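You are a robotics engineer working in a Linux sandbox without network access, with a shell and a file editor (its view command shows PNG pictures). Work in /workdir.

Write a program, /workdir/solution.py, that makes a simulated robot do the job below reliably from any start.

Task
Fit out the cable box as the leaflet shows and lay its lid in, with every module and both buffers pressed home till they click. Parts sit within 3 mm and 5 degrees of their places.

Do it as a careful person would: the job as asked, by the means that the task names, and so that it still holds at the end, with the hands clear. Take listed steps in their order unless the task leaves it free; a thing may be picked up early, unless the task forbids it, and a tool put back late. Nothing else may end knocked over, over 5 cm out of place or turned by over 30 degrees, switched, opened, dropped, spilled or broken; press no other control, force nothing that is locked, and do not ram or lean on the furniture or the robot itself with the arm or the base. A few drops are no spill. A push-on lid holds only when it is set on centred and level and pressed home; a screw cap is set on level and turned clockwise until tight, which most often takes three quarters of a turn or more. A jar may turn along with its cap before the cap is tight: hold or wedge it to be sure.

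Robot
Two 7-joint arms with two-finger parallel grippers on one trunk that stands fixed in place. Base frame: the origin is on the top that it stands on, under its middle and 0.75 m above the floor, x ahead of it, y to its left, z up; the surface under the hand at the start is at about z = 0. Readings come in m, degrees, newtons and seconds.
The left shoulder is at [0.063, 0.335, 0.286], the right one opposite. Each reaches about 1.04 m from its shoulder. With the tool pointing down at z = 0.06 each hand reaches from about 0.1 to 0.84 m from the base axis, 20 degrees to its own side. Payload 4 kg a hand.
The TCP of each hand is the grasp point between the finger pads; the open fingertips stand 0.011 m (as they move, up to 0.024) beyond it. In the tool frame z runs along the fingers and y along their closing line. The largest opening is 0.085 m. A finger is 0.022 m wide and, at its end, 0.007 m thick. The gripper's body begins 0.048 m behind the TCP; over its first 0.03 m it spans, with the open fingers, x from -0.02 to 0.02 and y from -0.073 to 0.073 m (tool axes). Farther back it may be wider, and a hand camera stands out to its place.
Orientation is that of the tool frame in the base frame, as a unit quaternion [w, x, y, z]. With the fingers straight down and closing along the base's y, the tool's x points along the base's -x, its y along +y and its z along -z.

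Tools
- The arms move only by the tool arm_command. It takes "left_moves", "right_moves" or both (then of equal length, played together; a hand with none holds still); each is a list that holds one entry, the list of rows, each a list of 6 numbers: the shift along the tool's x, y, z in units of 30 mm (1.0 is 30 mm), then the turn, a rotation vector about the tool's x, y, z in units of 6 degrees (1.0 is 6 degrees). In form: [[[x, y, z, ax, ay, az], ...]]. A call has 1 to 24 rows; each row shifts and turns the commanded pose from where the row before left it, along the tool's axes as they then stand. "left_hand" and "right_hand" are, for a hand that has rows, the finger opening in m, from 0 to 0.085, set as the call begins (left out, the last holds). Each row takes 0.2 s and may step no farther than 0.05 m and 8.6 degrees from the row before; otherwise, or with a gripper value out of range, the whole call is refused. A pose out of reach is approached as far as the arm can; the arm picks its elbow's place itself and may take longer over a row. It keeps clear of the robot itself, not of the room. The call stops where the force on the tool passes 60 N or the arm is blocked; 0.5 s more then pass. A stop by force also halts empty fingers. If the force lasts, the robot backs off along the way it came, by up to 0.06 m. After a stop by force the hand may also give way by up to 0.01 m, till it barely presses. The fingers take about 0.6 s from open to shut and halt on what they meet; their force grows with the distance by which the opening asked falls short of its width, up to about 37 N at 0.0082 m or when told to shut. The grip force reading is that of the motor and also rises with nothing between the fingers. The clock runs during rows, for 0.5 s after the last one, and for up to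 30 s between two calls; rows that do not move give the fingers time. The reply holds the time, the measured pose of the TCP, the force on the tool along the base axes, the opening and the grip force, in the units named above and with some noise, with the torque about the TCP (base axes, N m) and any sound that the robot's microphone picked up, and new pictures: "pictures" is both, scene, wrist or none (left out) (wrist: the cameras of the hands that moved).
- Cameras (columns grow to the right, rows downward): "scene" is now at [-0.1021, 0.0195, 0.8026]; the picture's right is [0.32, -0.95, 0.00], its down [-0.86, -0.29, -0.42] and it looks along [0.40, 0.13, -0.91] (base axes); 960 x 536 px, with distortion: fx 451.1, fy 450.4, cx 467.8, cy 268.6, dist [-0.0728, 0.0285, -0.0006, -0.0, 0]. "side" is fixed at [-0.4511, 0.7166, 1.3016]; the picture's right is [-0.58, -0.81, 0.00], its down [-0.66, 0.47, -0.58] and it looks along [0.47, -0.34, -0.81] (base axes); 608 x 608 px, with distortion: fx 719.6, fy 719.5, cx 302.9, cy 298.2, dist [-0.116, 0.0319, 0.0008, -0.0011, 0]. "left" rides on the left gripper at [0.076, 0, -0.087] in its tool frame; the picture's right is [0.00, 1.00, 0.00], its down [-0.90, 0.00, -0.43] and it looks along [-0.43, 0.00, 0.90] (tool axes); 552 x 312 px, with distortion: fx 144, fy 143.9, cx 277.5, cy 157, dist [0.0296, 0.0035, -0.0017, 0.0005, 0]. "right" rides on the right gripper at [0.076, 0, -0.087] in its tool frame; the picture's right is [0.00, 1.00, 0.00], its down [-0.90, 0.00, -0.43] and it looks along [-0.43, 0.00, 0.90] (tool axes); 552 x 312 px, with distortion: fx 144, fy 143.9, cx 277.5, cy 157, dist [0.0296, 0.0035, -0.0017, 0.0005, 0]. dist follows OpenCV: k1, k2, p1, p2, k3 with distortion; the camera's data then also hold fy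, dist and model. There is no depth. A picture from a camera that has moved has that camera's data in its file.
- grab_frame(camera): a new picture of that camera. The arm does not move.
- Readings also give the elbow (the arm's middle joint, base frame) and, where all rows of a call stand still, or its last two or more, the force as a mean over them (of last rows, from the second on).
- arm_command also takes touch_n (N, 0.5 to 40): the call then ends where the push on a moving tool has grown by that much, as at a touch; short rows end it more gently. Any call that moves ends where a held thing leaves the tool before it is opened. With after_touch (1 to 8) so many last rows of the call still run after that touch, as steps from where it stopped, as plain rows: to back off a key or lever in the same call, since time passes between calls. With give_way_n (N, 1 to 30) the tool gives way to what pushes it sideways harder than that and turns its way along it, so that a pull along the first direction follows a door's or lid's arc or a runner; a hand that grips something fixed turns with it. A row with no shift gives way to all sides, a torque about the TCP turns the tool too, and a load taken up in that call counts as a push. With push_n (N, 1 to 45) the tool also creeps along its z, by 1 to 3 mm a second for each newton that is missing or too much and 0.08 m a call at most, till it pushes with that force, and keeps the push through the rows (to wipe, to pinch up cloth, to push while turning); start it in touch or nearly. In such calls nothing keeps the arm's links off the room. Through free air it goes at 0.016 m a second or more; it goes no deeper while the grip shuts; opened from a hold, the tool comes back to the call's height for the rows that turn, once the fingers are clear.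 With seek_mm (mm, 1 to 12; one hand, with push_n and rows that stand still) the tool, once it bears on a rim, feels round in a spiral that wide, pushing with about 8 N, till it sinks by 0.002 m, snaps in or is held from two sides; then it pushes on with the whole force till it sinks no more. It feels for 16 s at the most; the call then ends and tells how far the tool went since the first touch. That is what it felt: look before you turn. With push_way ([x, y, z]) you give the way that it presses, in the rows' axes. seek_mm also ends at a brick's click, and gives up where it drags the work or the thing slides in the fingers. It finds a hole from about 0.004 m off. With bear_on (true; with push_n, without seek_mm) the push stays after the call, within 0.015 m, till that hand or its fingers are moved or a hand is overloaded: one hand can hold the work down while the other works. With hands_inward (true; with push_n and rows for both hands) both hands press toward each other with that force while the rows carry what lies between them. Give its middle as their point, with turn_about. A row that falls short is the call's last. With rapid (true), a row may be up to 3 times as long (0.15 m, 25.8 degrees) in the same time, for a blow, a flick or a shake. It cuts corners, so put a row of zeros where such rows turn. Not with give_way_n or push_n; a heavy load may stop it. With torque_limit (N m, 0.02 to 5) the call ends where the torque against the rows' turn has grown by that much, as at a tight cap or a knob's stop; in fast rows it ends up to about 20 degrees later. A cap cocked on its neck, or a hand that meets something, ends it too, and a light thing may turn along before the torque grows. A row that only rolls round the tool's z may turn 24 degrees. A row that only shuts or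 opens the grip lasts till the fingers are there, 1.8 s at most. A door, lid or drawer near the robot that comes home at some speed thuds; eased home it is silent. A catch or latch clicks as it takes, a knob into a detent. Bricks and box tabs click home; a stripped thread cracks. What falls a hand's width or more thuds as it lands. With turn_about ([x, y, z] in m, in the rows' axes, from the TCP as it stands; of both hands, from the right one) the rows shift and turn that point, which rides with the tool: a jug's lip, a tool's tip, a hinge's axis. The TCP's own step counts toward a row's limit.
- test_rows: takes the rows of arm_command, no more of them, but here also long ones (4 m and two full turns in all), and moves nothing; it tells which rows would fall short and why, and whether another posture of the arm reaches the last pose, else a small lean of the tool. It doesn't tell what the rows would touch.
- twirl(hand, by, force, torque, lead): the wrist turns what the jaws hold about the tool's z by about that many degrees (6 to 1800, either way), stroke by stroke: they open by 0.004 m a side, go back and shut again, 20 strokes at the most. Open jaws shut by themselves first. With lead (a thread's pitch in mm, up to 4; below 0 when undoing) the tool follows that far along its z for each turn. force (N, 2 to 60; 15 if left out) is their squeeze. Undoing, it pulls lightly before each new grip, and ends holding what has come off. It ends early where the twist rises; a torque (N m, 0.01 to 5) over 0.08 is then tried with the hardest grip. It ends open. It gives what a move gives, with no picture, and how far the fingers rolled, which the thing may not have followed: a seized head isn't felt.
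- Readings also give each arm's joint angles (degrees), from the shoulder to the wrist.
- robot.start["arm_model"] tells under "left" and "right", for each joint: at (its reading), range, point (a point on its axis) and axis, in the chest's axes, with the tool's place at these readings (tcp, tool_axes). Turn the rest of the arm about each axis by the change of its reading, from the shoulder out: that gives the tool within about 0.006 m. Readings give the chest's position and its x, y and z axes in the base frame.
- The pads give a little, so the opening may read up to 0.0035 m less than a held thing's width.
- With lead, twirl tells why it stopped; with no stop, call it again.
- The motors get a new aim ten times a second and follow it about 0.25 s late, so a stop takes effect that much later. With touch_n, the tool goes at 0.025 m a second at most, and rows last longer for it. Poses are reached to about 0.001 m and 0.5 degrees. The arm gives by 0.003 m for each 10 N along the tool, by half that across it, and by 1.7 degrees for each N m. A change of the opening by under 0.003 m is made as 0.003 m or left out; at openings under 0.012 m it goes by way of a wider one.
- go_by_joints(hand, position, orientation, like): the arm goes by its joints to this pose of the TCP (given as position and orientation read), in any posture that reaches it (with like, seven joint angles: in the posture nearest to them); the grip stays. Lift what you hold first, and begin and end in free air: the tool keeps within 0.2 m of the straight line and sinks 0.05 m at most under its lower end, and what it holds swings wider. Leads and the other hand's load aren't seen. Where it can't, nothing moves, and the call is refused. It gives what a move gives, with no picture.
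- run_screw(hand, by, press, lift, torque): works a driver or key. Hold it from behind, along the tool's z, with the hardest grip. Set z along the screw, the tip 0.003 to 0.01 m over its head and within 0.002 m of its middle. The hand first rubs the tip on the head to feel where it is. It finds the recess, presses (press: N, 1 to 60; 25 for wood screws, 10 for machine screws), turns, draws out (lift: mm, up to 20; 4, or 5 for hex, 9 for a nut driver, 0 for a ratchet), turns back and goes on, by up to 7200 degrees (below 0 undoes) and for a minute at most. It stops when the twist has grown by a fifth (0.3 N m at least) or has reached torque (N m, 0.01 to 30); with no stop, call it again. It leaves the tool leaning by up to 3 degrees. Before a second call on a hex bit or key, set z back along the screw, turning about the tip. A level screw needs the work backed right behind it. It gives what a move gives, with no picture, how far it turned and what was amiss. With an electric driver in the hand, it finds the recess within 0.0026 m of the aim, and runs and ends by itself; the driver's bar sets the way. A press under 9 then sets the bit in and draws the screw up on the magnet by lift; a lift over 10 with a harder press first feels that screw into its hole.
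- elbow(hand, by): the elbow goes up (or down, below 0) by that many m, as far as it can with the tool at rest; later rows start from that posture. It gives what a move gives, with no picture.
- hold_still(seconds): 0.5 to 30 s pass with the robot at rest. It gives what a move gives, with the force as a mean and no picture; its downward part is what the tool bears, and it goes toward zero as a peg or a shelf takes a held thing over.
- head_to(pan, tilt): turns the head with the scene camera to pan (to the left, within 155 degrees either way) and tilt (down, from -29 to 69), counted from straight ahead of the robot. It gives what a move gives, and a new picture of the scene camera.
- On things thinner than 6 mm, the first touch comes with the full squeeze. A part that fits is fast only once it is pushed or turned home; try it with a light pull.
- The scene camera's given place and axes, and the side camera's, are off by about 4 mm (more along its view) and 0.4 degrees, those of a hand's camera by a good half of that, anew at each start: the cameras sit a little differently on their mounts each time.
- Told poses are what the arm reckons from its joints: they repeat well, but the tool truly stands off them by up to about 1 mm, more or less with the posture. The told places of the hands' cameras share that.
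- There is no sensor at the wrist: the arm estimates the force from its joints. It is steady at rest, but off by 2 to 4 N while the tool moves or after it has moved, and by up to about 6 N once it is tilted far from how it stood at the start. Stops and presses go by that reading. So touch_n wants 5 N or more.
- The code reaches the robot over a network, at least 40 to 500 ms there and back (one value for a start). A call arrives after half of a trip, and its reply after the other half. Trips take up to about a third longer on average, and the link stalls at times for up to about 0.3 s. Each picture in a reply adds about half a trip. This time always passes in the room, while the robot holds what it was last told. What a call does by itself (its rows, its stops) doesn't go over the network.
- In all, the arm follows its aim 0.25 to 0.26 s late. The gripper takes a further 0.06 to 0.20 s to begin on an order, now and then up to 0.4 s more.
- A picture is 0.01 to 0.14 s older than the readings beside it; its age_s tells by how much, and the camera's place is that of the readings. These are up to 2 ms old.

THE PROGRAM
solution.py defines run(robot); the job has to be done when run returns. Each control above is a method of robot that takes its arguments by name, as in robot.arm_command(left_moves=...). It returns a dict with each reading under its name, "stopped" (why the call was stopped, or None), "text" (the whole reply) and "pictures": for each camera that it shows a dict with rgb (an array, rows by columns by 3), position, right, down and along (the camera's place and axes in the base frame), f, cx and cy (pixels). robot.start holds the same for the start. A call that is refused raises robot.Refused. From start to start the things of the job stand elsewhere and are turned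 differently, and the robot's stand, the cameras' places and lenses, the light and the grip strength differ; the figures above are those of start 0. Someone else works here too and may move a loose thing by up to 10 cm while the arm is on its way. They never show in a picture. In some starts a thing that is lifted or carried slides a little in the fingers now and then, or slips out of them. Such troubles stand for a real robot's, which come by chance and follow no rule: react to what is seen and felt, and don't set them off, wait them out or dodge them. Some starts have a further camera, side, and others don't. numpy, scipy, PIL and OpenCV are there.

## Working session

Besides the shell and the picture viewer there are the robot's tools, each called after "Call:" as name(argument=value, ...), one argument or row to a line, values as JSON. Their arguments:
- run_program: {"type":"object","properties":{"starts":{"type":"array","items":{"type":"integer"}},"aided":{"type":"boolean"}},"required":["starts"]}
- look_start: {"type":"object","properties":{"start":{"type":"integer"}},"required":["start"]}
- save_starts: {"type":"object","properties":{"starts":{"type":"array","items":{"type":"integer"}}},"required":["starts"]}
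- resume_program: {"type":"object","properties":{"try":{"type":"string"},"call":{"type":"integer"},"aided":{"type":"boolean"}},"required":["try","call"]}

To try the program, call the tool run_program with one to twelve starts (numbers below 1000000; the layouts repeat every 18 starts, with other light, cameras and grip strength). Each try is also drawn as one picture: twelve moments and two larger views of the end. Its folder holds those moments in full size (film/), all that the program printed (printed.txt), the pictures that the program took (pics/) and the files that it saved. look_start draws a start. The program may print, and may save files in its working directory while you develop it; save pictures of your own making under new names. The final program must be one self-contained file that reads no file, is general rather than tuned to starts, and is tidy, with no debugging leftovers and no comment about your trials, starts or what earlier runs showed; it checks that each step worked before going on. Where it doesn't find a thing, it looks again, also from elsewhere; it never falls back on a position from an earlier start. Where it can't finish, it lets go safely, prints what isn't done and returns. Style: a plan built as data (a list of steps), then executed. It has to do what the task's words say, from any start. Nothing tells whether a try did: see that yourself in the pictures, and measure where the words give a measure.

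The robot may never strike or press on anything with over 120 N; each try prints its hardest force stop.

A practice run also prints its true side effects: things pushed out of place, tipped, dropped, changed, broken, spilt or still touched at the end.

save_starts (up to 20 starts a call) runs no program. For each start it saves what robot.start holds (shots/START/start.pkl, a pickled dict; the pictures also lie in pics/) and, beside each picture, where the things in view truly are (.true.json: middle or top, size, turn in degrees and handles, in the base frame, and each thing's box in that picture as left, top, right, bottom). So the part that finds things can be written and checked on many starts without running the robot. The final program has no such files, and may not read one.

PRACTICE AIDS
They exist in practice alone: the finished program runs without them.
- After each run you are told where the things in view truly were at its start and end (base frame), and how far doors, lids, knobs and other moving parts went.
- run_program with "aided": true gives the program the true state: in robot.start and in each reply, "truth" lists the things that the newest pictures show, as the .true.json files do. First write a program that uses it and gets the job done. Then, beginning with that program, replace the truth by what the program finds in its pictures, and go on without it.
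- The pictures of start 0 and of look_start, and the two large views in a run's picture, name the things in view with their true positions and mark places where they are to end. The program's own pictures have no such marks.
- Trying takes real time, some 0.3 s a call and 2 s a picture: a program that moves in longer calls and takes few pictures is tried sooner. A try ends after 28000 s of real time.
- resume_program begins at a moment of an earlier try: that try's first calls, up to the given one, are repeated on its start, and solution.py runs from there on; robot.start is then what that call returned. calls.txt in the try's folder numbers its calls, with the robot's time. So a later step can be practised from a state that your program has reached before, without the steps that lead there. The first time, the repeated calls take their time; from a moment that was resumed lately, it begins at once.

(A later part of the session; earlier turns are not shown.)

```bash
cd /workdir; cat src/10* src/20* src/25* 
```

```text
"""Fit out the cable box as its leaflet shows and lay the lid in.

Lengths are in metres and angles in degrees; tables of sizes are written in millimetres.
A pose is a 4 x 4 matrix in the robot's base frame.
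"""
import itertools
from collections import defaultdict
from contextlib import contextmanager, suppress
from dataclasses import dataclass, field
from functools import cache, cached_property

import cv2
import numpy as np
from scipy import fft, ndimage
from scipy.sparse.csgraph import dijkstra
from scipy.spatial import KDTree
from scipy.spatial.transform import Rotation

MM = 0.001
HANDS = ("left", "right")


class Trouble(Exception):
    """A piece of work did not go as planned."""


# ---------------------------------------------------------------- poses

def pose(place=(0, 0, 0), axes=None):
    matrix = np.eye(4)
    matrix[:3, 3] = place
    if axes is not None:
        matrix[:3, :3] = axes
    return matrix


def shift(x=0.0, y=0.0, z=0.0):
    return pose((x, y, z))


def turn(x=0.0, y=0.0, z=0.0):
    return pose(axes=cv2.Rodrigues(np.radians([x, y, z]))[0])


def inverse(frame):
    return pose(-frame[:3, :3].T @ frame[:3, 3], frame[:3, :3].T)


def carry(frame, points):
    """Points given in a frame, as seen from outside it."""
    return np.asarray(points) @ frame[:3, :3].T + frame[:3, 3]


def within(frame, points):
    """Points given outside a frame, as seen from inside it."""
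    return (np.asarray(points) - frame[:3, 3]) @ frame[:3, :3]


def raised(frame, height):
    return shift(z=height) @ frame


def twist(first, second):
    """The turn from one pose to another, as a rotation vector in the axes of the first."""
    return Rotation.from_matrix(first[:3, :3].T @ second[:3, :3]).as_rotvec(degrees=True)


def apart(first, second):
    return float(np.linalg.norm(first[:3, 3] - second[:3, 3]))


def between(first, second, step, angle):
    """Poses along the straight way from the first pose (left out) to the second."""
    spin = twist(first, second)
    count = int(max(1, np.ceil(apart(first, second) / step), np.ceil(np.linalg.norm(spin) / angle)))
    return [pose(first[:3, 3] + (second[:3, 3] - first[:3, 3]) * share, (first @ turn(*spin * share))[:3, :3])
            for share in np.arange(1, count + 1) / count]


def heading(vector):
    return float(np.degrees(np.arctan2(vector[1], vector[0])))


def wrapped(angle, period=360.0):
    return (angle + period / 2) % period - period / 2


def ramp(values, low, high):
    return np.clip((values - low) / (high - low), 0, 1)


def unit(vectors):
    return vectors / (np.linalg.norm(vectors, axis=-1, keepdims=True) + 1e-12)


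def spins(axis, angles):
    """Rotation matrices about one axis, for many angles in radians."""
    cross = np.cross(np.eye(3), axis)
    angles = np.asarray(angles)[..., None, None]
    return np.eye(3) + np.sin(angles) * cross + (1 - np.cos(angles)) * (cross @ cross)
# ---------------------------------------------------------------- solids

CORNERS = np.array(list(itertools.product((-1, 1), repeat=3)))


class Solids:
    """A union of boxes, each given as (pose, half sizes, radius by which it is grown and rounded)."""

    def __init__(self, parts=()):
        self.parts = list(parts)

    def __add__(self, other):
        return Solids(self.parts + other.parts)

    def moved(self, frame):
        return Solids((frame @ place, half, radius) for place, half, radius in self.parts)

    def paired(self, axis):
        """These solids together with their mirror image along an axis."""
        flip = np.diag(np.where(np.arange(4) == "xyz".index(axis), -1.0, 1.0))
        return self + Solids((flip @ place @ flip, half, radius) for place, half, radius in self.parts)

    def gaps(self, points):
        """The distance of each point from the surface, below zero inside."""
        flat = np.reshape(points, (-1, 3)).T
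        nearest = np.full(flat.shape[1], np.inf)
        for place, half, radius in self.parts:
            over = np.abs(place[:3, :3].T @ (flat - place[:3, 3:])) - half[:, None]
            gap = np.sqrt((np.maximum(over, 0) ** 2).sum(0)) + np.minimum(over.max(0), 0) - radius
            nearest = np.minimum(nearest, gap)
        return nearest.reshape(np.shape(points)[:-1])

    def reach(self, eye, rays):
        """How far each ray from the eye runs before it enters a solid, in lengths of the ray."""
        flat = np.reshape(rays, (-1, 3)).T
        nearest = np.full(flat.shape[1], np.inf)
        for place, half, radius in self.parts:
            pace = 1 / (place[:3, :3].T @ flat + 1e-12)
            middle, span = -within(place, eye)[:, None] * pace, (half + radius)[:, None] * np.abs(pace)
            enter, leave = (middle - span).max(0), (middle + span).min(0)
            nearest = np.where((enter > 0) & (enter < leave), np.minimum(nearest, enter), nearest)
        return nearest.reshape(np.shape(rays)[:-1])

    def hide(self, eye, points, depth=0.3 * MM):
        rays = points - eye
        return (1 - self.reach(eye, rays)) * np.linalg.norm(rays, axis=-1) > depth

    def corners(self):
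        return np.vstack([carry(place, CORNERS * half) for place, half, _ in self.parts])

    @cached_property
    def balls(self):
        """Balls that fill the solids, as rows of x, y, z and radius."""
        rows = []
        for place, half, radius in self.parts:
            core = half.min()
            spacing = max(1.6 * core + radius, half.max() / 6, 8 * MM)
            steps = [np.linspace(-end, end, 1 + int(np.ceil(2 * end / spacing))) for end in half - core]
            rows += [(*carry(place, centre), core + radius) for centre in itertools.product(*steps)]
            if not radius:
                rows += [(*corner, 0.0) for corner in carry(place, CORNERS * half)]
        return np.array(rows)

    def bottoms(self, places):
        """The height of the lowest point of these solids in each of many poses."""
        return (places[..., 2, :3] @ self.balls[:, :3].T - self.balls[:, 3]).min(-1) + places[..., 2, 3]

    def gaps_to(self, room, places, enough=0.04):
        """The gap between a room and these solids in each of many poses, up to what is enough."""
        flat = places.reshape(-1, 4, 4)
        centres = self.balls[:, :3] @ flat[:, :3, :3].transpose(0, 2, 1) + flat[:, None, :3, 3]
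        lows, highs = (centres - self.balls[:, 3:]).min(1), (centres + self.balls[:, 3:]).max(1)
        nearest = np.full(len(flat), enough)
        for part in room.parts:
            place, half, radius = part
            span = np.abs(place[:3, :3]) @ half + radius
            near = np.maximum(lows - place[:3, 3] - span, place[:3, 3] - span - highs).max(1) < nearest
            if near.any():
                gaps = Solids([part]).gaps(centres[near]) - self.balls[:, 3]
                nearest[near] = np.minimum(nearest[near], gaps.min(1))
        return nearest.reshape(places.shape[:-2])


def extent(*sides):
    """Rows of the low and the high ends of sides in millimetres; a single number n stands for -n to n."""
    return np.array([(-side, side) if np.isscalar(side) else side for side in sides]).T * MM


def block(x, y, z, radius=0):
    low, high = extent(x, y, z)
    return Solids([(pose((low + high) / 2), (high - low) / 2 - radius * MM, radius * MM)])


def rod(start, end, radius):
    way = np.subtract(end, start)
    slope = np.degrees(np.arctan2(np.hypot(*way[:2]), way[2]))
    place = pose(np.add(start, end) / 2) @ turn(z=heading(way)) @ turn(y=slope)
    return Solids([(place, np.array([0, 0, np.linalg.norm(way) / 2]), radius)])


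def drum(radius, z):
    slat = block(radius * np.cos(np.pi / 8), radius * np.sin(np.pi / 8), z)
    return joined(slat.moved(turn(z=angle)) for angle in (0, 45, 90, 135))


def joined(solids):
    return sum(solids, Solids())
# ---------------------------------------------------------------- shapes of the parts

EDGE_STEP = 3 * MM
DOWN = turn(y=180)
ALONG_X, ALONG_Y, ALONG_Z = turn(z=90), turn(), turn(x=90)


def line(start, end, bulge=(0, 0, 0)):
    """Samples of an edge, each a point, a direction and, on a round wall, the wall's normal."""
    way = np.subtract(end, start)
    count = max(1, round(np.linalg.norm(way) / EDGE_STEP))
    return [(start + way * (index + 0.5) / count, unit(way), bulge) for index in range(count)]


def loop(points):
    return [sample for start, end in zip(points, np.roll(points, -1, 0)) for sample in line(start, end)]


def oblong(x, y, z):
    (left, front), (right, back) = extent(x, y)
    return loop([(left, front, z * MM), (right, front, z * MM), (right, back, z * MM), (left, back, z * MM)])


def spokes(count):
    return spins(np.array([0, 0, 1]), np.arange(count) * 2 * np.pi / count)[:, :, 0]


def ring(radius, z, x=0, y=0):
    return [((spoke * radius + (x, y, z)) * MM, np.cross((0, 0, 1), spoke), (0, 0, 0))
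            for spoke in spokes(max(8, round(2 * np.pi * radius * MM / EDGE_STEP)))]


def barrel(radius, z):
    walls = [line((spoke * radius + (0, 0, z[0])) * MM, (spoke * radius + (0, 0, z[1])) * MM, spoke)
             for spoke in spokes(24)]
    return sum(walls, ring(radius, z[0]) + ring(radius, z[1]))


def rims(solids):
    """Samples of the outer edges of a union of boxes."""
    samples = []
    for place, half, _ in solids.parts:
        for first, second in itertools.combinations(CORNERS, 2):
            if (first != second).sum() == 1:
                edge = line(carry(place, first * half), carry(place, second * half))
                around = (CORNERS * (first == second)) @ place[:3, :3].T * 0.2 * MM
                inside = solids.gaps(np.array(edge)[:, :1] + around) < 0
                samples += itertools.compress(edge, inside.sum(1) == 2)
    return samples


@dataclass(eq=False)
class Grasp:
    tool: np.ndarray
    width: float
    cost: float
    spares: tuple


def fingertip(opening):
    """How far the fingertips stand beyond the TCP."""
    return np.sqrt(0.05715 ** 2 - (opening / 2 - 0.0055) ** 2) - 0.033


@cache
def hand_solids(opening):
    """The gripper and its camera in the tool frame."""
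    half, tip = opening / 2 / MM, fingertip(opening) / MM
    joint, knee = np.array([0, half + 26, tip - 51]), np.array([0, 55 + half / 5.3, -60 - half / 1.7])
    finger = (block(11, (half, half + 7), (tip - 37, tip)) + block(7.5, (half + 1, half + 13), (tip - 37, tip - 6.5), 1)
              + block(14, (half, half + 26), (tip - 54, tip - 37), 4)
              + rod((joint + (6, 0, 0)) * MM, (knee + (6, 0, 0)) * MM, 9 * MM).paired("x"))
    return (finger.paired("y") + block(21, 56, (-102, -47), 15) + rod((0, 0, -0.12), (0, 0, -0.31), 0.046)
            + block((-56, -28), 22, (-120, -78), 8) + block((36, 103), 22, (-119, -75), 20)
            + block((28, 80), 48, (-168, -135), 12))


def pinches(point, closing, width, holds, leans=range(-165, 181, 15), spares=(20, 12, 7), cost=0):
    """Grasps round a point. A hold tells how far the fingertips reach past it, and how far they lie beside it;
    a spare by how much wider the fingers may open."""
    frame = pose(np.array(point) * MM) @ closing
    return [Grasp(frame @ turn(y=lean) @ DOWN @ turn(z=flip) @ shift(beside * MM, 0, past * MM - fingertip(width * MM)),
                  width * MM, rank, spares)
            for rank, (past, beside) in enumerate(holds, cost) for lean in leans for flip in (0, 180)]


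def pokes(point, closing=ALONG_Y, width=0):
    """Poses of the fingertips just over a point on a part's top, from which to press on it."""
    return pinches(point, closing, width, [(-8, 0)], range(-30, 31, 15), (0,))


class Shape:
    """A rigid part. Its x runs along the box, its y to the box's back and its z up from its foot."""

    def __init__(self, solids, edges, grasps=(), rests=(), symmetry=1, presses=()):
        self.solids, self.edges, self.presses = solids, np.array(edges, float), presses
        self.corners = solids.corners()
        self.middle = (self.corners.min(0) + self.corners.max(0)) / 2
        self.radius = np.linalg.norm(self.corners - self.middle, axis=1).max()
        self.likes = [turn(z=360 * index / symmetry) for index in range(symmetry)]
        self.rests = [self.laid(rest) for rest in rests]
        lying = np.reshape([rest @ like for rest in self.rests for like in self.likes], (-1, 4, 4))
        self.grasps = [grasp for grasp in grasps if hand_solids(grasp.width).bottoms(lying @ grasp.tool).max() > 0]

    def laid(self, attitude):
        """The pose in which the part, turned like this, lies on a table with its middle over the origin."""
        x, y, _ = attitude[:3, :3] @ self.middle
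        return pose((-x, -y, -(self.edges[:, 0] @ attitude[2, :3]).min()), attitude[:3, :3])

    def showing(self, eye, edges):
        """Which of the edge samples show from an eye that is given in the part's frame."""
        grazing = np.abs((unit(edges[:, 0] - eye) * edges[:, 2]).sum(1)) < np.sin(np.pi / 24)
        return grazing & ~self.solids.hide(eye, edges[:, 0])

    @cached_property
    def sketch(self):
        """A few edge samples, directions all round, and which samples show from each direction."""
        edges = self.edges[np.random.default_rng(0).permutation(len(self.edges))[:180]]
        sights = unit(np.array([way for way in itertools.product(range(-4, 5), repeat=3) if 4 in np.abs(way)]))
        return edges, sights, np.array([self.showing(self.middle + sight * (0.2 + self.radius), edges)
                                        for sight in sights])


UPRIGHT, OVERTURNED = turn(), turn(y=180)
ANY_FACE = (UPRIGHT, turn(y=90), turn(x=90), OVERTURNED)


def box_shape():
    walls = (block(160, 62.5, (0, 3)) + block(160, (59.5, 62.5), (3, 58)).paired("y")
             + (block((157, 160), 59.5, (3, 32)) + block((157, 160), (15, 59.5), (32, 58)).paired("y")).paired("x"))
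    webs = joined(block(x, (-6.6, 30.6), (3, 24)) for x in ((20.9, 34.1), (75.9, 89.1), (130.9, 140)))
    solids = walls + webs.paired("x") + block(140, (-14, -6.6), (3, 24)) + block(140, (30.6, 38), (3, 24))
    grasps = [grasp for y in (-61, 61) for grasp in pinches((0, y, 45), ALONG_Y, 3, [(15, 0)], range(-45, 46, 15))]
    return Shape(solids, rims(solids) + oblong(30, (-50, -30), 4), grasps, [UPRIGHT])


def frame_shape():
    rails = (block(152, (-70.3, -52.6), (15, 18)) + block(152, (51.8, 70.3), (15, 18))
             + block(160, (61.4, 70.3), (18, 22)) + block(165, (64, 67), (0, 15)).paired("y"))
    end = (block((152, 167.6), 70.3, (15, 18)) + block((160, 167.6), (-41.6, 70.3), (18, 22))
           + block((152, 167.6), (-70.3, -41.6), (18, 22)) + block((162, 165), (22, 64), (0, 15)).paired("y")
           + block((120.3, 149), (-55, -25.3), (0, 5.7)))
    solids = rails + end.paired("x")
    grasps = [grasp for y, cost in ((61.2, 0), (-61.4, 4))
              for grasp in pinches((0, y, 18), ALONG_Y, 17.5, [(14, 0), (8, 0)], range(-45, 46, 15), cost=cost)]
    return Shape(solids, rims(solids) + ring(3, 5.7, -130, -35) + ring(3, 5.7, 130, -35), grasps, [UPRIGHT], 1,
                 pokes((0, 66, 22)))


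def lid_shape():
    solids = block(159, 50.5, (0, 3)) + block(35, 3, (3, 18))
    grasps = pinches((0, 0, 12), ALONG_Y, 6.5, [(7, 0), (3.5, 0), (1, 0), (-1, 0)], range(-45, 46, 15))
    return Shape(solids, rims(solids), grasps, [UPRIGHT], 2, pokes((0, 0, 18)))


def module_shape():
    solids = block(20.3, 18.3, (0, 17)) + block(22.3, 22.3, (17, 33))
    grasps = (pinches((0, 0, 27), ALONG_Y, 45, [(7, 0), (3, 0)]) + pinches((0, 0, 27), ALONG_X, 45, [(7, 0), (3, 0)])
              + pinches((0, 0, 5), ALONG_Y, 36.6, [(4, 0)], range(135, 226, 15))
              + pinches((0, 0, 5), ALONG_X, 40.6, [(4, 0)], range(135, 226, 15))
              + pinches((0, 0, 16.5), ALONG_Z, 33, [(-8, 0)], cost=3))
    return Shape(solids, rims(solids), grasps, ANY_FACE, 2, pokes((0, 0, 33), width=33))


def grommet_shape():
    solids = block((1.75, 5.8), 18.9, (0, 30)).paired("x") + block(1.75, 14.6, (4, 30))
    grasps = (pinches((0, 0, 22), ALONG_X, 12, [(7, 0), (3, 0)]) + pinches((0, 0, 8), ALONG_X, 12, [(7, 0)], range(135, 226, 15))
              + pinches((0, 0, 15), ALONG_Y, 38, [(4, 0), (-1, 0), (-4.5, 0)])
              + pinches((0, 0, 15), ALONG_Z, 30, [(4, 0), (-5, 0)], cost=3))
    return Shape(solids, rims(solids), grasps, ANY_FACE, 2, pokes((0, 0, 30), ALONG_X))


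def grommet_contrasts():
    """Pairs of a paler and a darker point: on the ring of each face, and across the groove in the foot."""
    rings = [[(x, 9.3 * y, 16.3 + 9.3 * z), (x, 9.3 * y, 13.3 + 9.3 * z)] for x in (-5.8, 5.8) for y, z, _ in spokes(24)]
    groove = [[(x, y, 0), (0, y, 0)] for x in (-3.8, 3.8) for y in range(-12, 13, 3)]
    return np.array(rings + groove) * MM


BUFFER_DRUMS = ((2.75, (0, 6.3)), (6.4, (6.3, 18)))


def buffer_shape():
    grasps = (pinches((0, 0, 15), ALONG_Y, 12.5, [(2, 6)], [30])
              + pinches((0, 0, 12), ALONG_Y, 12.5, [(4.5, 0), (3, 6), (3, -6)], range(45, 181, 15))
              + pinches((0, 0, 9), ALONG_Z, 18, [(4.5, 0), (3, 7), (3, -7)], [90], cost=2))
    for skew, middle, width in ((22, 12, 16), (72, 9, 19.5)):
        for closing in (turn(x=skew), turn(x=-skew)):
            grasps += pinches((0, 0, middle), closing, width, [(4.5, 0), (3, 6), (3, -6)], range(45, 136, 15), cost=4)
    return Shape(joined(drum(*size) for size in BUFFER_DRUMS), sum((barrel(*size) for size in BUFFER_DRUMS), []),
                 grasps, [turn(y=90), OVERTURNED], 24, pokes((0, 0, 18)))


def holder_shape():
    solids = block(45, 18, (0, 12))
    return Shape(solids, rims(solids), rests=[UPRIGHT, turn(x=90)], symmetry=2)


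@dataclass(eq=False)
class Kind:
    name: str
    shape: Shape
    colour: str = None
    marks: list = ()
    twin: np.ndarray = None


MODULE, QUARTER = module_shape(), turn(z=90)
BOX = Kind("box", box_shape())
FRAME = Kind("frame", frame_shape())
LID = Kind("lid", lid_shape())
SWITCH = Kind("switch", MODULE, "red", oblong(10, 15.5, 33), QUARTER)
SOCKET = Kind("socket", MODULE, "black", oblong(2, (15.7, 19.7), 33) + oblong(2, (-19.7, -15.7), 33), QUARTER)
CHARGER = Kind("charger", MODULE, "blue", oblong(7, (5.2, 11.2), 33) + oblong(7, (-11.2, -5.2), 33), QUARTER)
DATA = Kind("data module", MODULE, "white", oblong(6.5, 5.25, 33), QUARTER)
GROMMET = Kind("grommet", grommet_shape(), "black", grommet_contrasts(), raised(OVERTURNED, 30 * MM))
BUFFER = Kind("buffer", buffer_shape(), "white")
HOLDER = Kind("buffer holder", holder_shape(), "wood")
```

```bash
cd /workdir; cat src/52* src/55* src/60* 
```

```text
# ---------------------------------------------------------------- what is known of the table

TABLE_X, TABLE_Y = (-0.6, 0.6), (-0.7, 0.1)


@dataclass(eq=False)
class Thing:
    kind: Kind
    place: np.ndarray = field(default_factory=pose)
    found: bool = False
    fitted: bool = False

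    @property
    def shape(self):
        return self.kind.shape

    @property
    def middle(self):
        return carry(self.place, self.shape.middle)


class Bench:
    """The table and the things on it. The table's extent is counted from the leaflet."""

    def __init__(self, kinds):
        self.things = [Thing(kind, fitted=kind is BOX) for kind in kinds]
        self.leaflet = None
        self.height = 0.0
        self.mounts = defaultdict(pose)

    @property
    def floor(self):
        """How low the arms may go: a thing that is not found may stand anywhere."""
        return self.height + 2.5 * max((thing.shape.middle[2] for thing in self.things if not thing.found), default=0)

    @property
    def host(self):
        """The box or, once it is on, the frame."""
        return self.the(FRAME if self.the(FRAME).fitted else BOX)

    def the(self, kind):
        return next(thing for thing in self.things if thing.kind is kind)

    def aloft(self, shape, place):
        """Whether a shape in this pose lies on something other than just the table."""
        flat = any(place[2, :3] @ (rest @ like)[2, :3] > 0.99 for rest in shape.rests for like in shape.likes)
        return not flat or shape.solids.bottoms(place) > self.height + 2 * MM

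    def known(self, but=()):
        return [thing for thing in self.things if thing.found and thing not in but]

    def company(self, thing):
        """A thing and all that moves with it."""
        return [other for other in self.things if other is thing or (other.fitted and thing.fitted)]

    def solids(self, but=()):
        return joined(thing.shape.solids.moved(thing.place) for thing in self.known(but))

    def furniture(self):
        return Solids() if self.leaflet is None else (LEAFLET_SOLIDS + WALL).moved(self.leaflet)

    def chart(self, cell, border=0.0):
        return Chart(self.leaflet, np.add(TABLE_X, (border, -border)), np.add(TABLE_Y, (border, -border)), cell)

    def move(self, thing, place):
        change = place @ inverse(thing.place)
        for other in self.company(thing):
            other.place, other.found = place if other is thing else change @ other.place, True

    def lose(self, thing):
        for other in self.company(thing):
            other.found = False

    def level(self, height):
        """Note the table's height; all things go up or down with it."""
        for thing in self.known():
            thing.place = raised(thing.place, height - self.height)
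        self.height = height
# ---------------------------------------------------------------- the robot

WIDE_OPEN = 0.085
STILL = [0.0] * 6
TOUCH, FORCE_STOP = 6, 60


class Refusal(Trouble):
    """The robot has refused a call, and nothing has moved."""


class Body:
    """The link to the robot, its newest readings and its cameras."""

    def __init__(self, robot, bench):
        self.robot, self.bench, self.reading, self.clicks = robot, bench, robot.start, 0
        chest = pose(robot.start["chest position"], np.transpose(robot.start["chest axes"]))
        self.arms = [Arm(name, Chain(robot.start["arm_model"][name], chest), self) for name in HANDS]
        self.fixed_cameras = [camera for camera in robot.start["pictures"] if camera not in HANDS]

    def call(self, control, **arguments):
        try:
            reply = getattr(self.robot, control)(**arguments)
        except self.robot.Refused as refusal:
            raise Refusal(f"the robot refused {control}: {refusal}") from None
        if "left_position" in reply:
            self.reading = reply
        sounds = " ".join(line for line in reply["text"].splitlines() if line.startswith("heard"))
        self.clicks += ("snap" in sounds or "click" in sounds) - ("pop" in sounds)
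        return reply

    def stand(self):
        return MAST + joined(foot_solids(arm.chain) for arm in self.arms)

    def blinds(self, but=()):
        """What stands on the table and may hide things."""
        return self.stand() + LEAFLET_SOLIDS.moved(self.bench.leaflet) + self.bench.solids(but)

    def free_arms(self):
        """The arms that may move: while one holds a thing, only that one."""
        return [arm for arm in self.arms if not arm.other.held]

    def views(self, reply):
        robot = self.stand() + joined(arm.solids() for arm in self.arms)
        return [View(camera, picture, self.bench.mounts, robot) for camera, picture in reply["pictures"].items()]

    def overview(self):
        """New views of the cameras that stand in the room."""
        return [view for camera in self.fixed_cameras for view in self.views(self.call("grab_frame", camera=camera))]


class Arm:
    """One arm with its gripper. While it works, the other stands upright and out of the way."""

    def __init__(self, name, chain, body):
        self.name, self.chain, self.body = name, chain, body
        self.held = self.hold = self.grasp = None
        self.failures = []

    def read(self, name):
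        return np.array(self.body.reading[f"{self.name}_{name}"])

    @property
    def tool(self):
        return pose(self.read("position"), Rotation.from_quat(np.roll(self.read("orientation"), -1)).as_matrix())

    @property
    def opening(self):
        return float(np.clip(self.read("grip_width"), 0, WIDE_OPEN))

    @property
    def other(self):
        return next(arm for arm in self.body.arms if arm is not self)

    @property
    def parked(self):
        return self.tool[2, 3] > 1.1

    def solids(self):
        return link_solids(self.chain, self.read("joint angles")) + hand_solids(self.opening).moved(self.tool)

    def clearance(self, without=None, other=None):
        """The room as this arm finds it without a thing, and with the other arm parked unless its solids are given."""
        bench, idle = self.body.bench, self.other
        other = other or link_solids(idle.chain, idle.read("joint angles") if idle.parked else idle.parking())
        moving = without or self.held
        room = (self.body.stand() + other + bench.furniture() + bench.solids(bench.company(moving) if moving else ()))
        load = self.held.shape.solids.moved(self.hold) if self.held else Solids()
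        return Clearance(self.chain, room, bench.floor, hand_solids(self.opening) + load)

    def misgivings(self, tool):
        """A cost for each time that work has failed in about this pose."""
        return sum(1.5 for failure in self.failures if apart(failure, tool) < 0.02
                   and np.trace(failure[:3, :3].T @ tool[:3, :3]) > 2.85)

    def parking(self):
        """The nearest upright posture that is well clear of the wall."""
        now, bench = self.read("joint angles"), self.body.bench
        postures = np.array([folded(swing, fold, np.clip(now[6], -90, 90))
                             for fold in UPRIGHT_FOLDS for swing in range(-150, 151, 15)])
        gaps = Clearance(self.chain, MAST + bench.furniture(), bench.floor, hand_solids(WIDE_OPEN)).of_arm(postures)
        return postures[np.argmin(np.abs(postures[:, 0] - now[0]) + 3 * postures[:, 1] - 30 * gaps / MM)]

    def command(self, control, **arguments):
        reply = self.body.call(control, **arguments)
        if self.held:
            self.body.bench.move(self.held, self.tool @ self.hold)
            narrowed = self.grasp.width - self.opening > min(6 * MM, 0.6 * self.grasp.width)
            if narrowed or "left the tool" in (reply["stopped"] or ""):
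                name, self.held.found, self.held = self.held.kind.name, False, None
                raise Trouble(f"the {name} slipped out of the fingers")
        return reply

    def rows(self, rows, opening=None, **options):
        if opening is not None:
            options[f"{self.name}_hand"] = float(np.clip(opening, 0, WIDE_OPEN))
        return self.command("arm_command", **{f"{self.name}_moves": [rows]}, **options)

    def rows_by(self, goals, step):
        """The rows that lead straight from pose to pose."""
        tools = [self.tool]
        for goal in goals:
            tools += between(tools[-1], goal, step, 6)
        return [np.append(within(last, new[:3, 3]) / (30 * MM), twist(last, new) / 6).tolist()
                for last, new in zip(tools, tools[1:])]

    def reaches(self, goals):
        reply = self.body.call("test_rows", **{f"{self.name}_moves": [self.rows_by(goals, 20 * MM)[:24]]})
        return "fall short" not in reply["text"]

    def glide(self, goal, step=12 * MM, **options):
        """Move the tool straight to a pose, in rows of at most this step. Tells whether it was stopped."""
        rows = self.rows_by([goal], step)
        return any(self.rows(rows[first:first + 24], **options)["stopped"] for first in range(0, len(rows), 24))

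    def feel(self, goal, step=1.5 * MM):
        """Glide towards a pose till the tool meets something. Tells whether it did, as two stops in one place show."""
        stop = None
        while self.glide(goal, step, touch_n=TOUCH):
            if stop is not None and apart(stop, self.tool) < 0.8 * MM:
                return True
            stop = self.tool
        return False

    def press(self, force):
        """Press straight down till the force is reached; the robot then eases off by itself."""
        limit = {"touch_n": force} if force < FORCE_STOP else {}
        self.glide(raised(self.tool, -force * 1.15 * MM), force * 0.05 * MM, **limit)

    def seek(self):
        """Feel round for the opening that the held thing is to sink into."""
        self.rows([STILL] * 2, push_n=10, seek_mm=4, push_way=(-self.tool[2, :3]).tolist())

    def spread(self, opening):
        self.rows([STILL], opening)

    def release(self, opening):
        self.held = None
        self.spread(opening)

    def look(self):
        return self.body.views(self.rows([STILL], pictures="wrist"))[0]

    def park(self):
        if not self.parked:
            self.follow(self.parking())

    def travel(self, posture):
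        self.other.park()
        self.follow(posture)

    def follow(self, goal):
        """Go to a posture by a route that is clear of everything known."""
        route = self.clearance(other=self.other.solids()).route(self.read("joint angles"), goal)
        for start, end in zip(route, route[1:]):
            self.hop(start, end)

    def hop(self, start, end):
        """Move the joints evenly, in pieces that the robot accepts and along which the tool keeps near a line."""
        tools = self.chain.forward(np.linspace(start, end, 9))[0]
        path, orientation = tools[:, :3, 3], np.roll(Rotation.from_matrix(tools[-1, :3, :3]).as_quat(), 1)
        sag = min(path[0, 2], path[-1, 2]) - path[:, 2].min()
        if np.linalg.norm(path - np.linspace(path[0], path[-1], 9), axis=1).max() < 0.16 and sag < 0.03:
            with suppress(Refusal):
                reply = self.command("go_by_joints", hand=self.name, position=path[-1].tolist(),
                                     orientation=orientation.tolist(), like=end.tolist())
                if reply["stopped"]:
                    raise Trouble(f"the {self.name} arm was stopped on its way: {reply['stopped']}")
                return
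        if np.abs(end - start).max() > 8:
            self.hop(start, (start + end) / 2)
            self.hop((start + end) / 2, end)
        elif self.glide(tools[-1]):
            raise Trouble(f"the {self.name} arm was stopped on its way")
# ---------------------------------------------------------------- where to look from

HAND_CAMERA = pose((0.076, 0, -0.087), np.transpose([(0, 1, 0), (-0.9026, 0, -0.4305), (-0.4305, 0, 0.9026)]))
SURVEY_HEIGHT = 0.17


def in_sight(tool, points, blinds):
    """Which points a hand's camera would show well, clear of its fingers."""
    camera = tool @ HAND_CAMERA
    x, y, z = within(camera, points).T
    shown = (np.abs(x) < 1.45 * z) & (y > -0.9 * z) & (y < 0.06 * z) & (x * x + y * y + z * z < 0.39 ** 2)
    shown[shown] = ~blinds.hide(camera[:3, 3], points[shown])
    return shown


def survey(body, earlier=(), around=None):
    """Views that cover the table, or its part around a point, above all where the earlier ones do not."""
    bench, blinds = body.bench, body.blinds()
    cells = bench.chart(0.025, 0.02).points(bench.height + 0.01).reshape(-1, 3)
    cells = cells[blinds.gaps(cells) > 0.012]
    if around is not None:
        cells = cells[np.linalg.norm((cells - around)[:, :2], axis=1) < 0.17]
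    need = np.where(within(bench.leaflet, cells)[:, 1] < -0.06, 1.0, 0.3)
    for view in earlier:
        shown = view.sees(cells) & (view.grain(cells) < 2.7 * MM) & ~blinds.hide(view.eye, cells)
        need[shown] *= 0.6
    tools = np.array([pose(point) @ turn(z=yaw) @ DOWN for yaw in range(0, 360, 45)
                      for point in bench.chart(0.09, 0.02).points(bench.height + SURVEY_HEIGHT).reshape(-1, 3)])
    stands = []
    for arm in body.free_arms():
        clearance = arm.clearance()
        postures, costs = clearance.postures(tools[:, None])
        usable = np.flatnonzero(costs < 1)
        stands += [(arm, postures[index], costs[index], in_sight(tools[index], cells, blinds))
                   for index in usable[clearance.of_hand(tools[usable]) > 0.035]]
    chosen, enough = [], 0.006 * need.sum()
    while stands and len(chosen) < (12 if around is None else 4):
        arm, posture, _, shown = max(stands, key=lambda stand: need[stand[3]].sum() * (1 - 0.4 * stand[2]))
        if need[shown].sum() <= enough:
            break
        need[shown] *= 0.2
        chosen.append((arm, posture))
        stands = [stand for stand in stands if stand[0] is not arm or np.abs(stand[1] - posture).max() > 20]
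    views = []
    for arm in sorted(body.arms, key=lambda arm: arm.parked):
        postures = sorted((posture for owner, posture in chosen if owner is arm), key=lambda posture: posture[0])
        for posture in postures:
            with suppress(Trouble):
                arm.travel(posture)
                views.append(arm.look())
    return views


def close_views(body, middle, radius, blinds, count=2):
    """Views from nearby of what lies round a point, each from another side."""
    options = np.array(list(itertools.product(range(0, 360, 30), (0, 20, -20, 45, -45), (0, 0.7, -0.7),
                                              np.array([0.135, 0.18, 0.24, 0.33]) + 0.55 * radius)))
    tools = np.array([pose(middle) @ turn(z=yaw) @ turn(y=lean) @ DOWN
                      @ pose(-carry(HAND_CAMERA, unit(np.array([aside, -0.15, 1])) * distance))
                      for yaw, lean, aside, distance in options])
    eyes = (tools @ HAND_CAMERA)[:, :3, 3]
    sights = unit(eyes - middle)
    hidden = np.mean([blinds.hide(middle + (spoke + (0, 0, 0.1)) * radius / 2, eyes) for spoke in spokes(6)], 0)
    faults = (10 * options[:, 3] + 0.6 * np.abs(options[:, 2]) + np.abs(options[:, 1]) / 90 + 6 * hidden
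              + 3 * np.abs(sights[:, 2] - 0.87))
    stands = []
    for arm in body.free_arms():
        clearance = arm.clearance()
        postures, costs = clearance.postures(tools[:, None])
        costs += faults + 0.7 * (not arm.other.parked) + np.abs(postures - arm.read("joint angles")).max(1) / 300
        usable = np.flatnonzero(np.isfinite(costs))
        stands += [(costs[index], sights[index], arm, postures[index])
                   for index in usable[clearance.of_hand(tools[usable]) > 1.2 * MARGIN]]
    views = []
    for _ in range(count + 2):
        if not stands or len(views) == count:
            break
        _, sight, arm, posture = min(stands, key=lambda stand: stand[0])
        stands = [(cost + 3 * ramp(other @ sight, 0.75, 1) + 0.5 * (owner is not arm), other, owner, angles)
                  for cost, other, owner, angles in stands]
        with suppress(Trouble):
            arm.travel(posture)
            views.append(arm.look())
    return views
```

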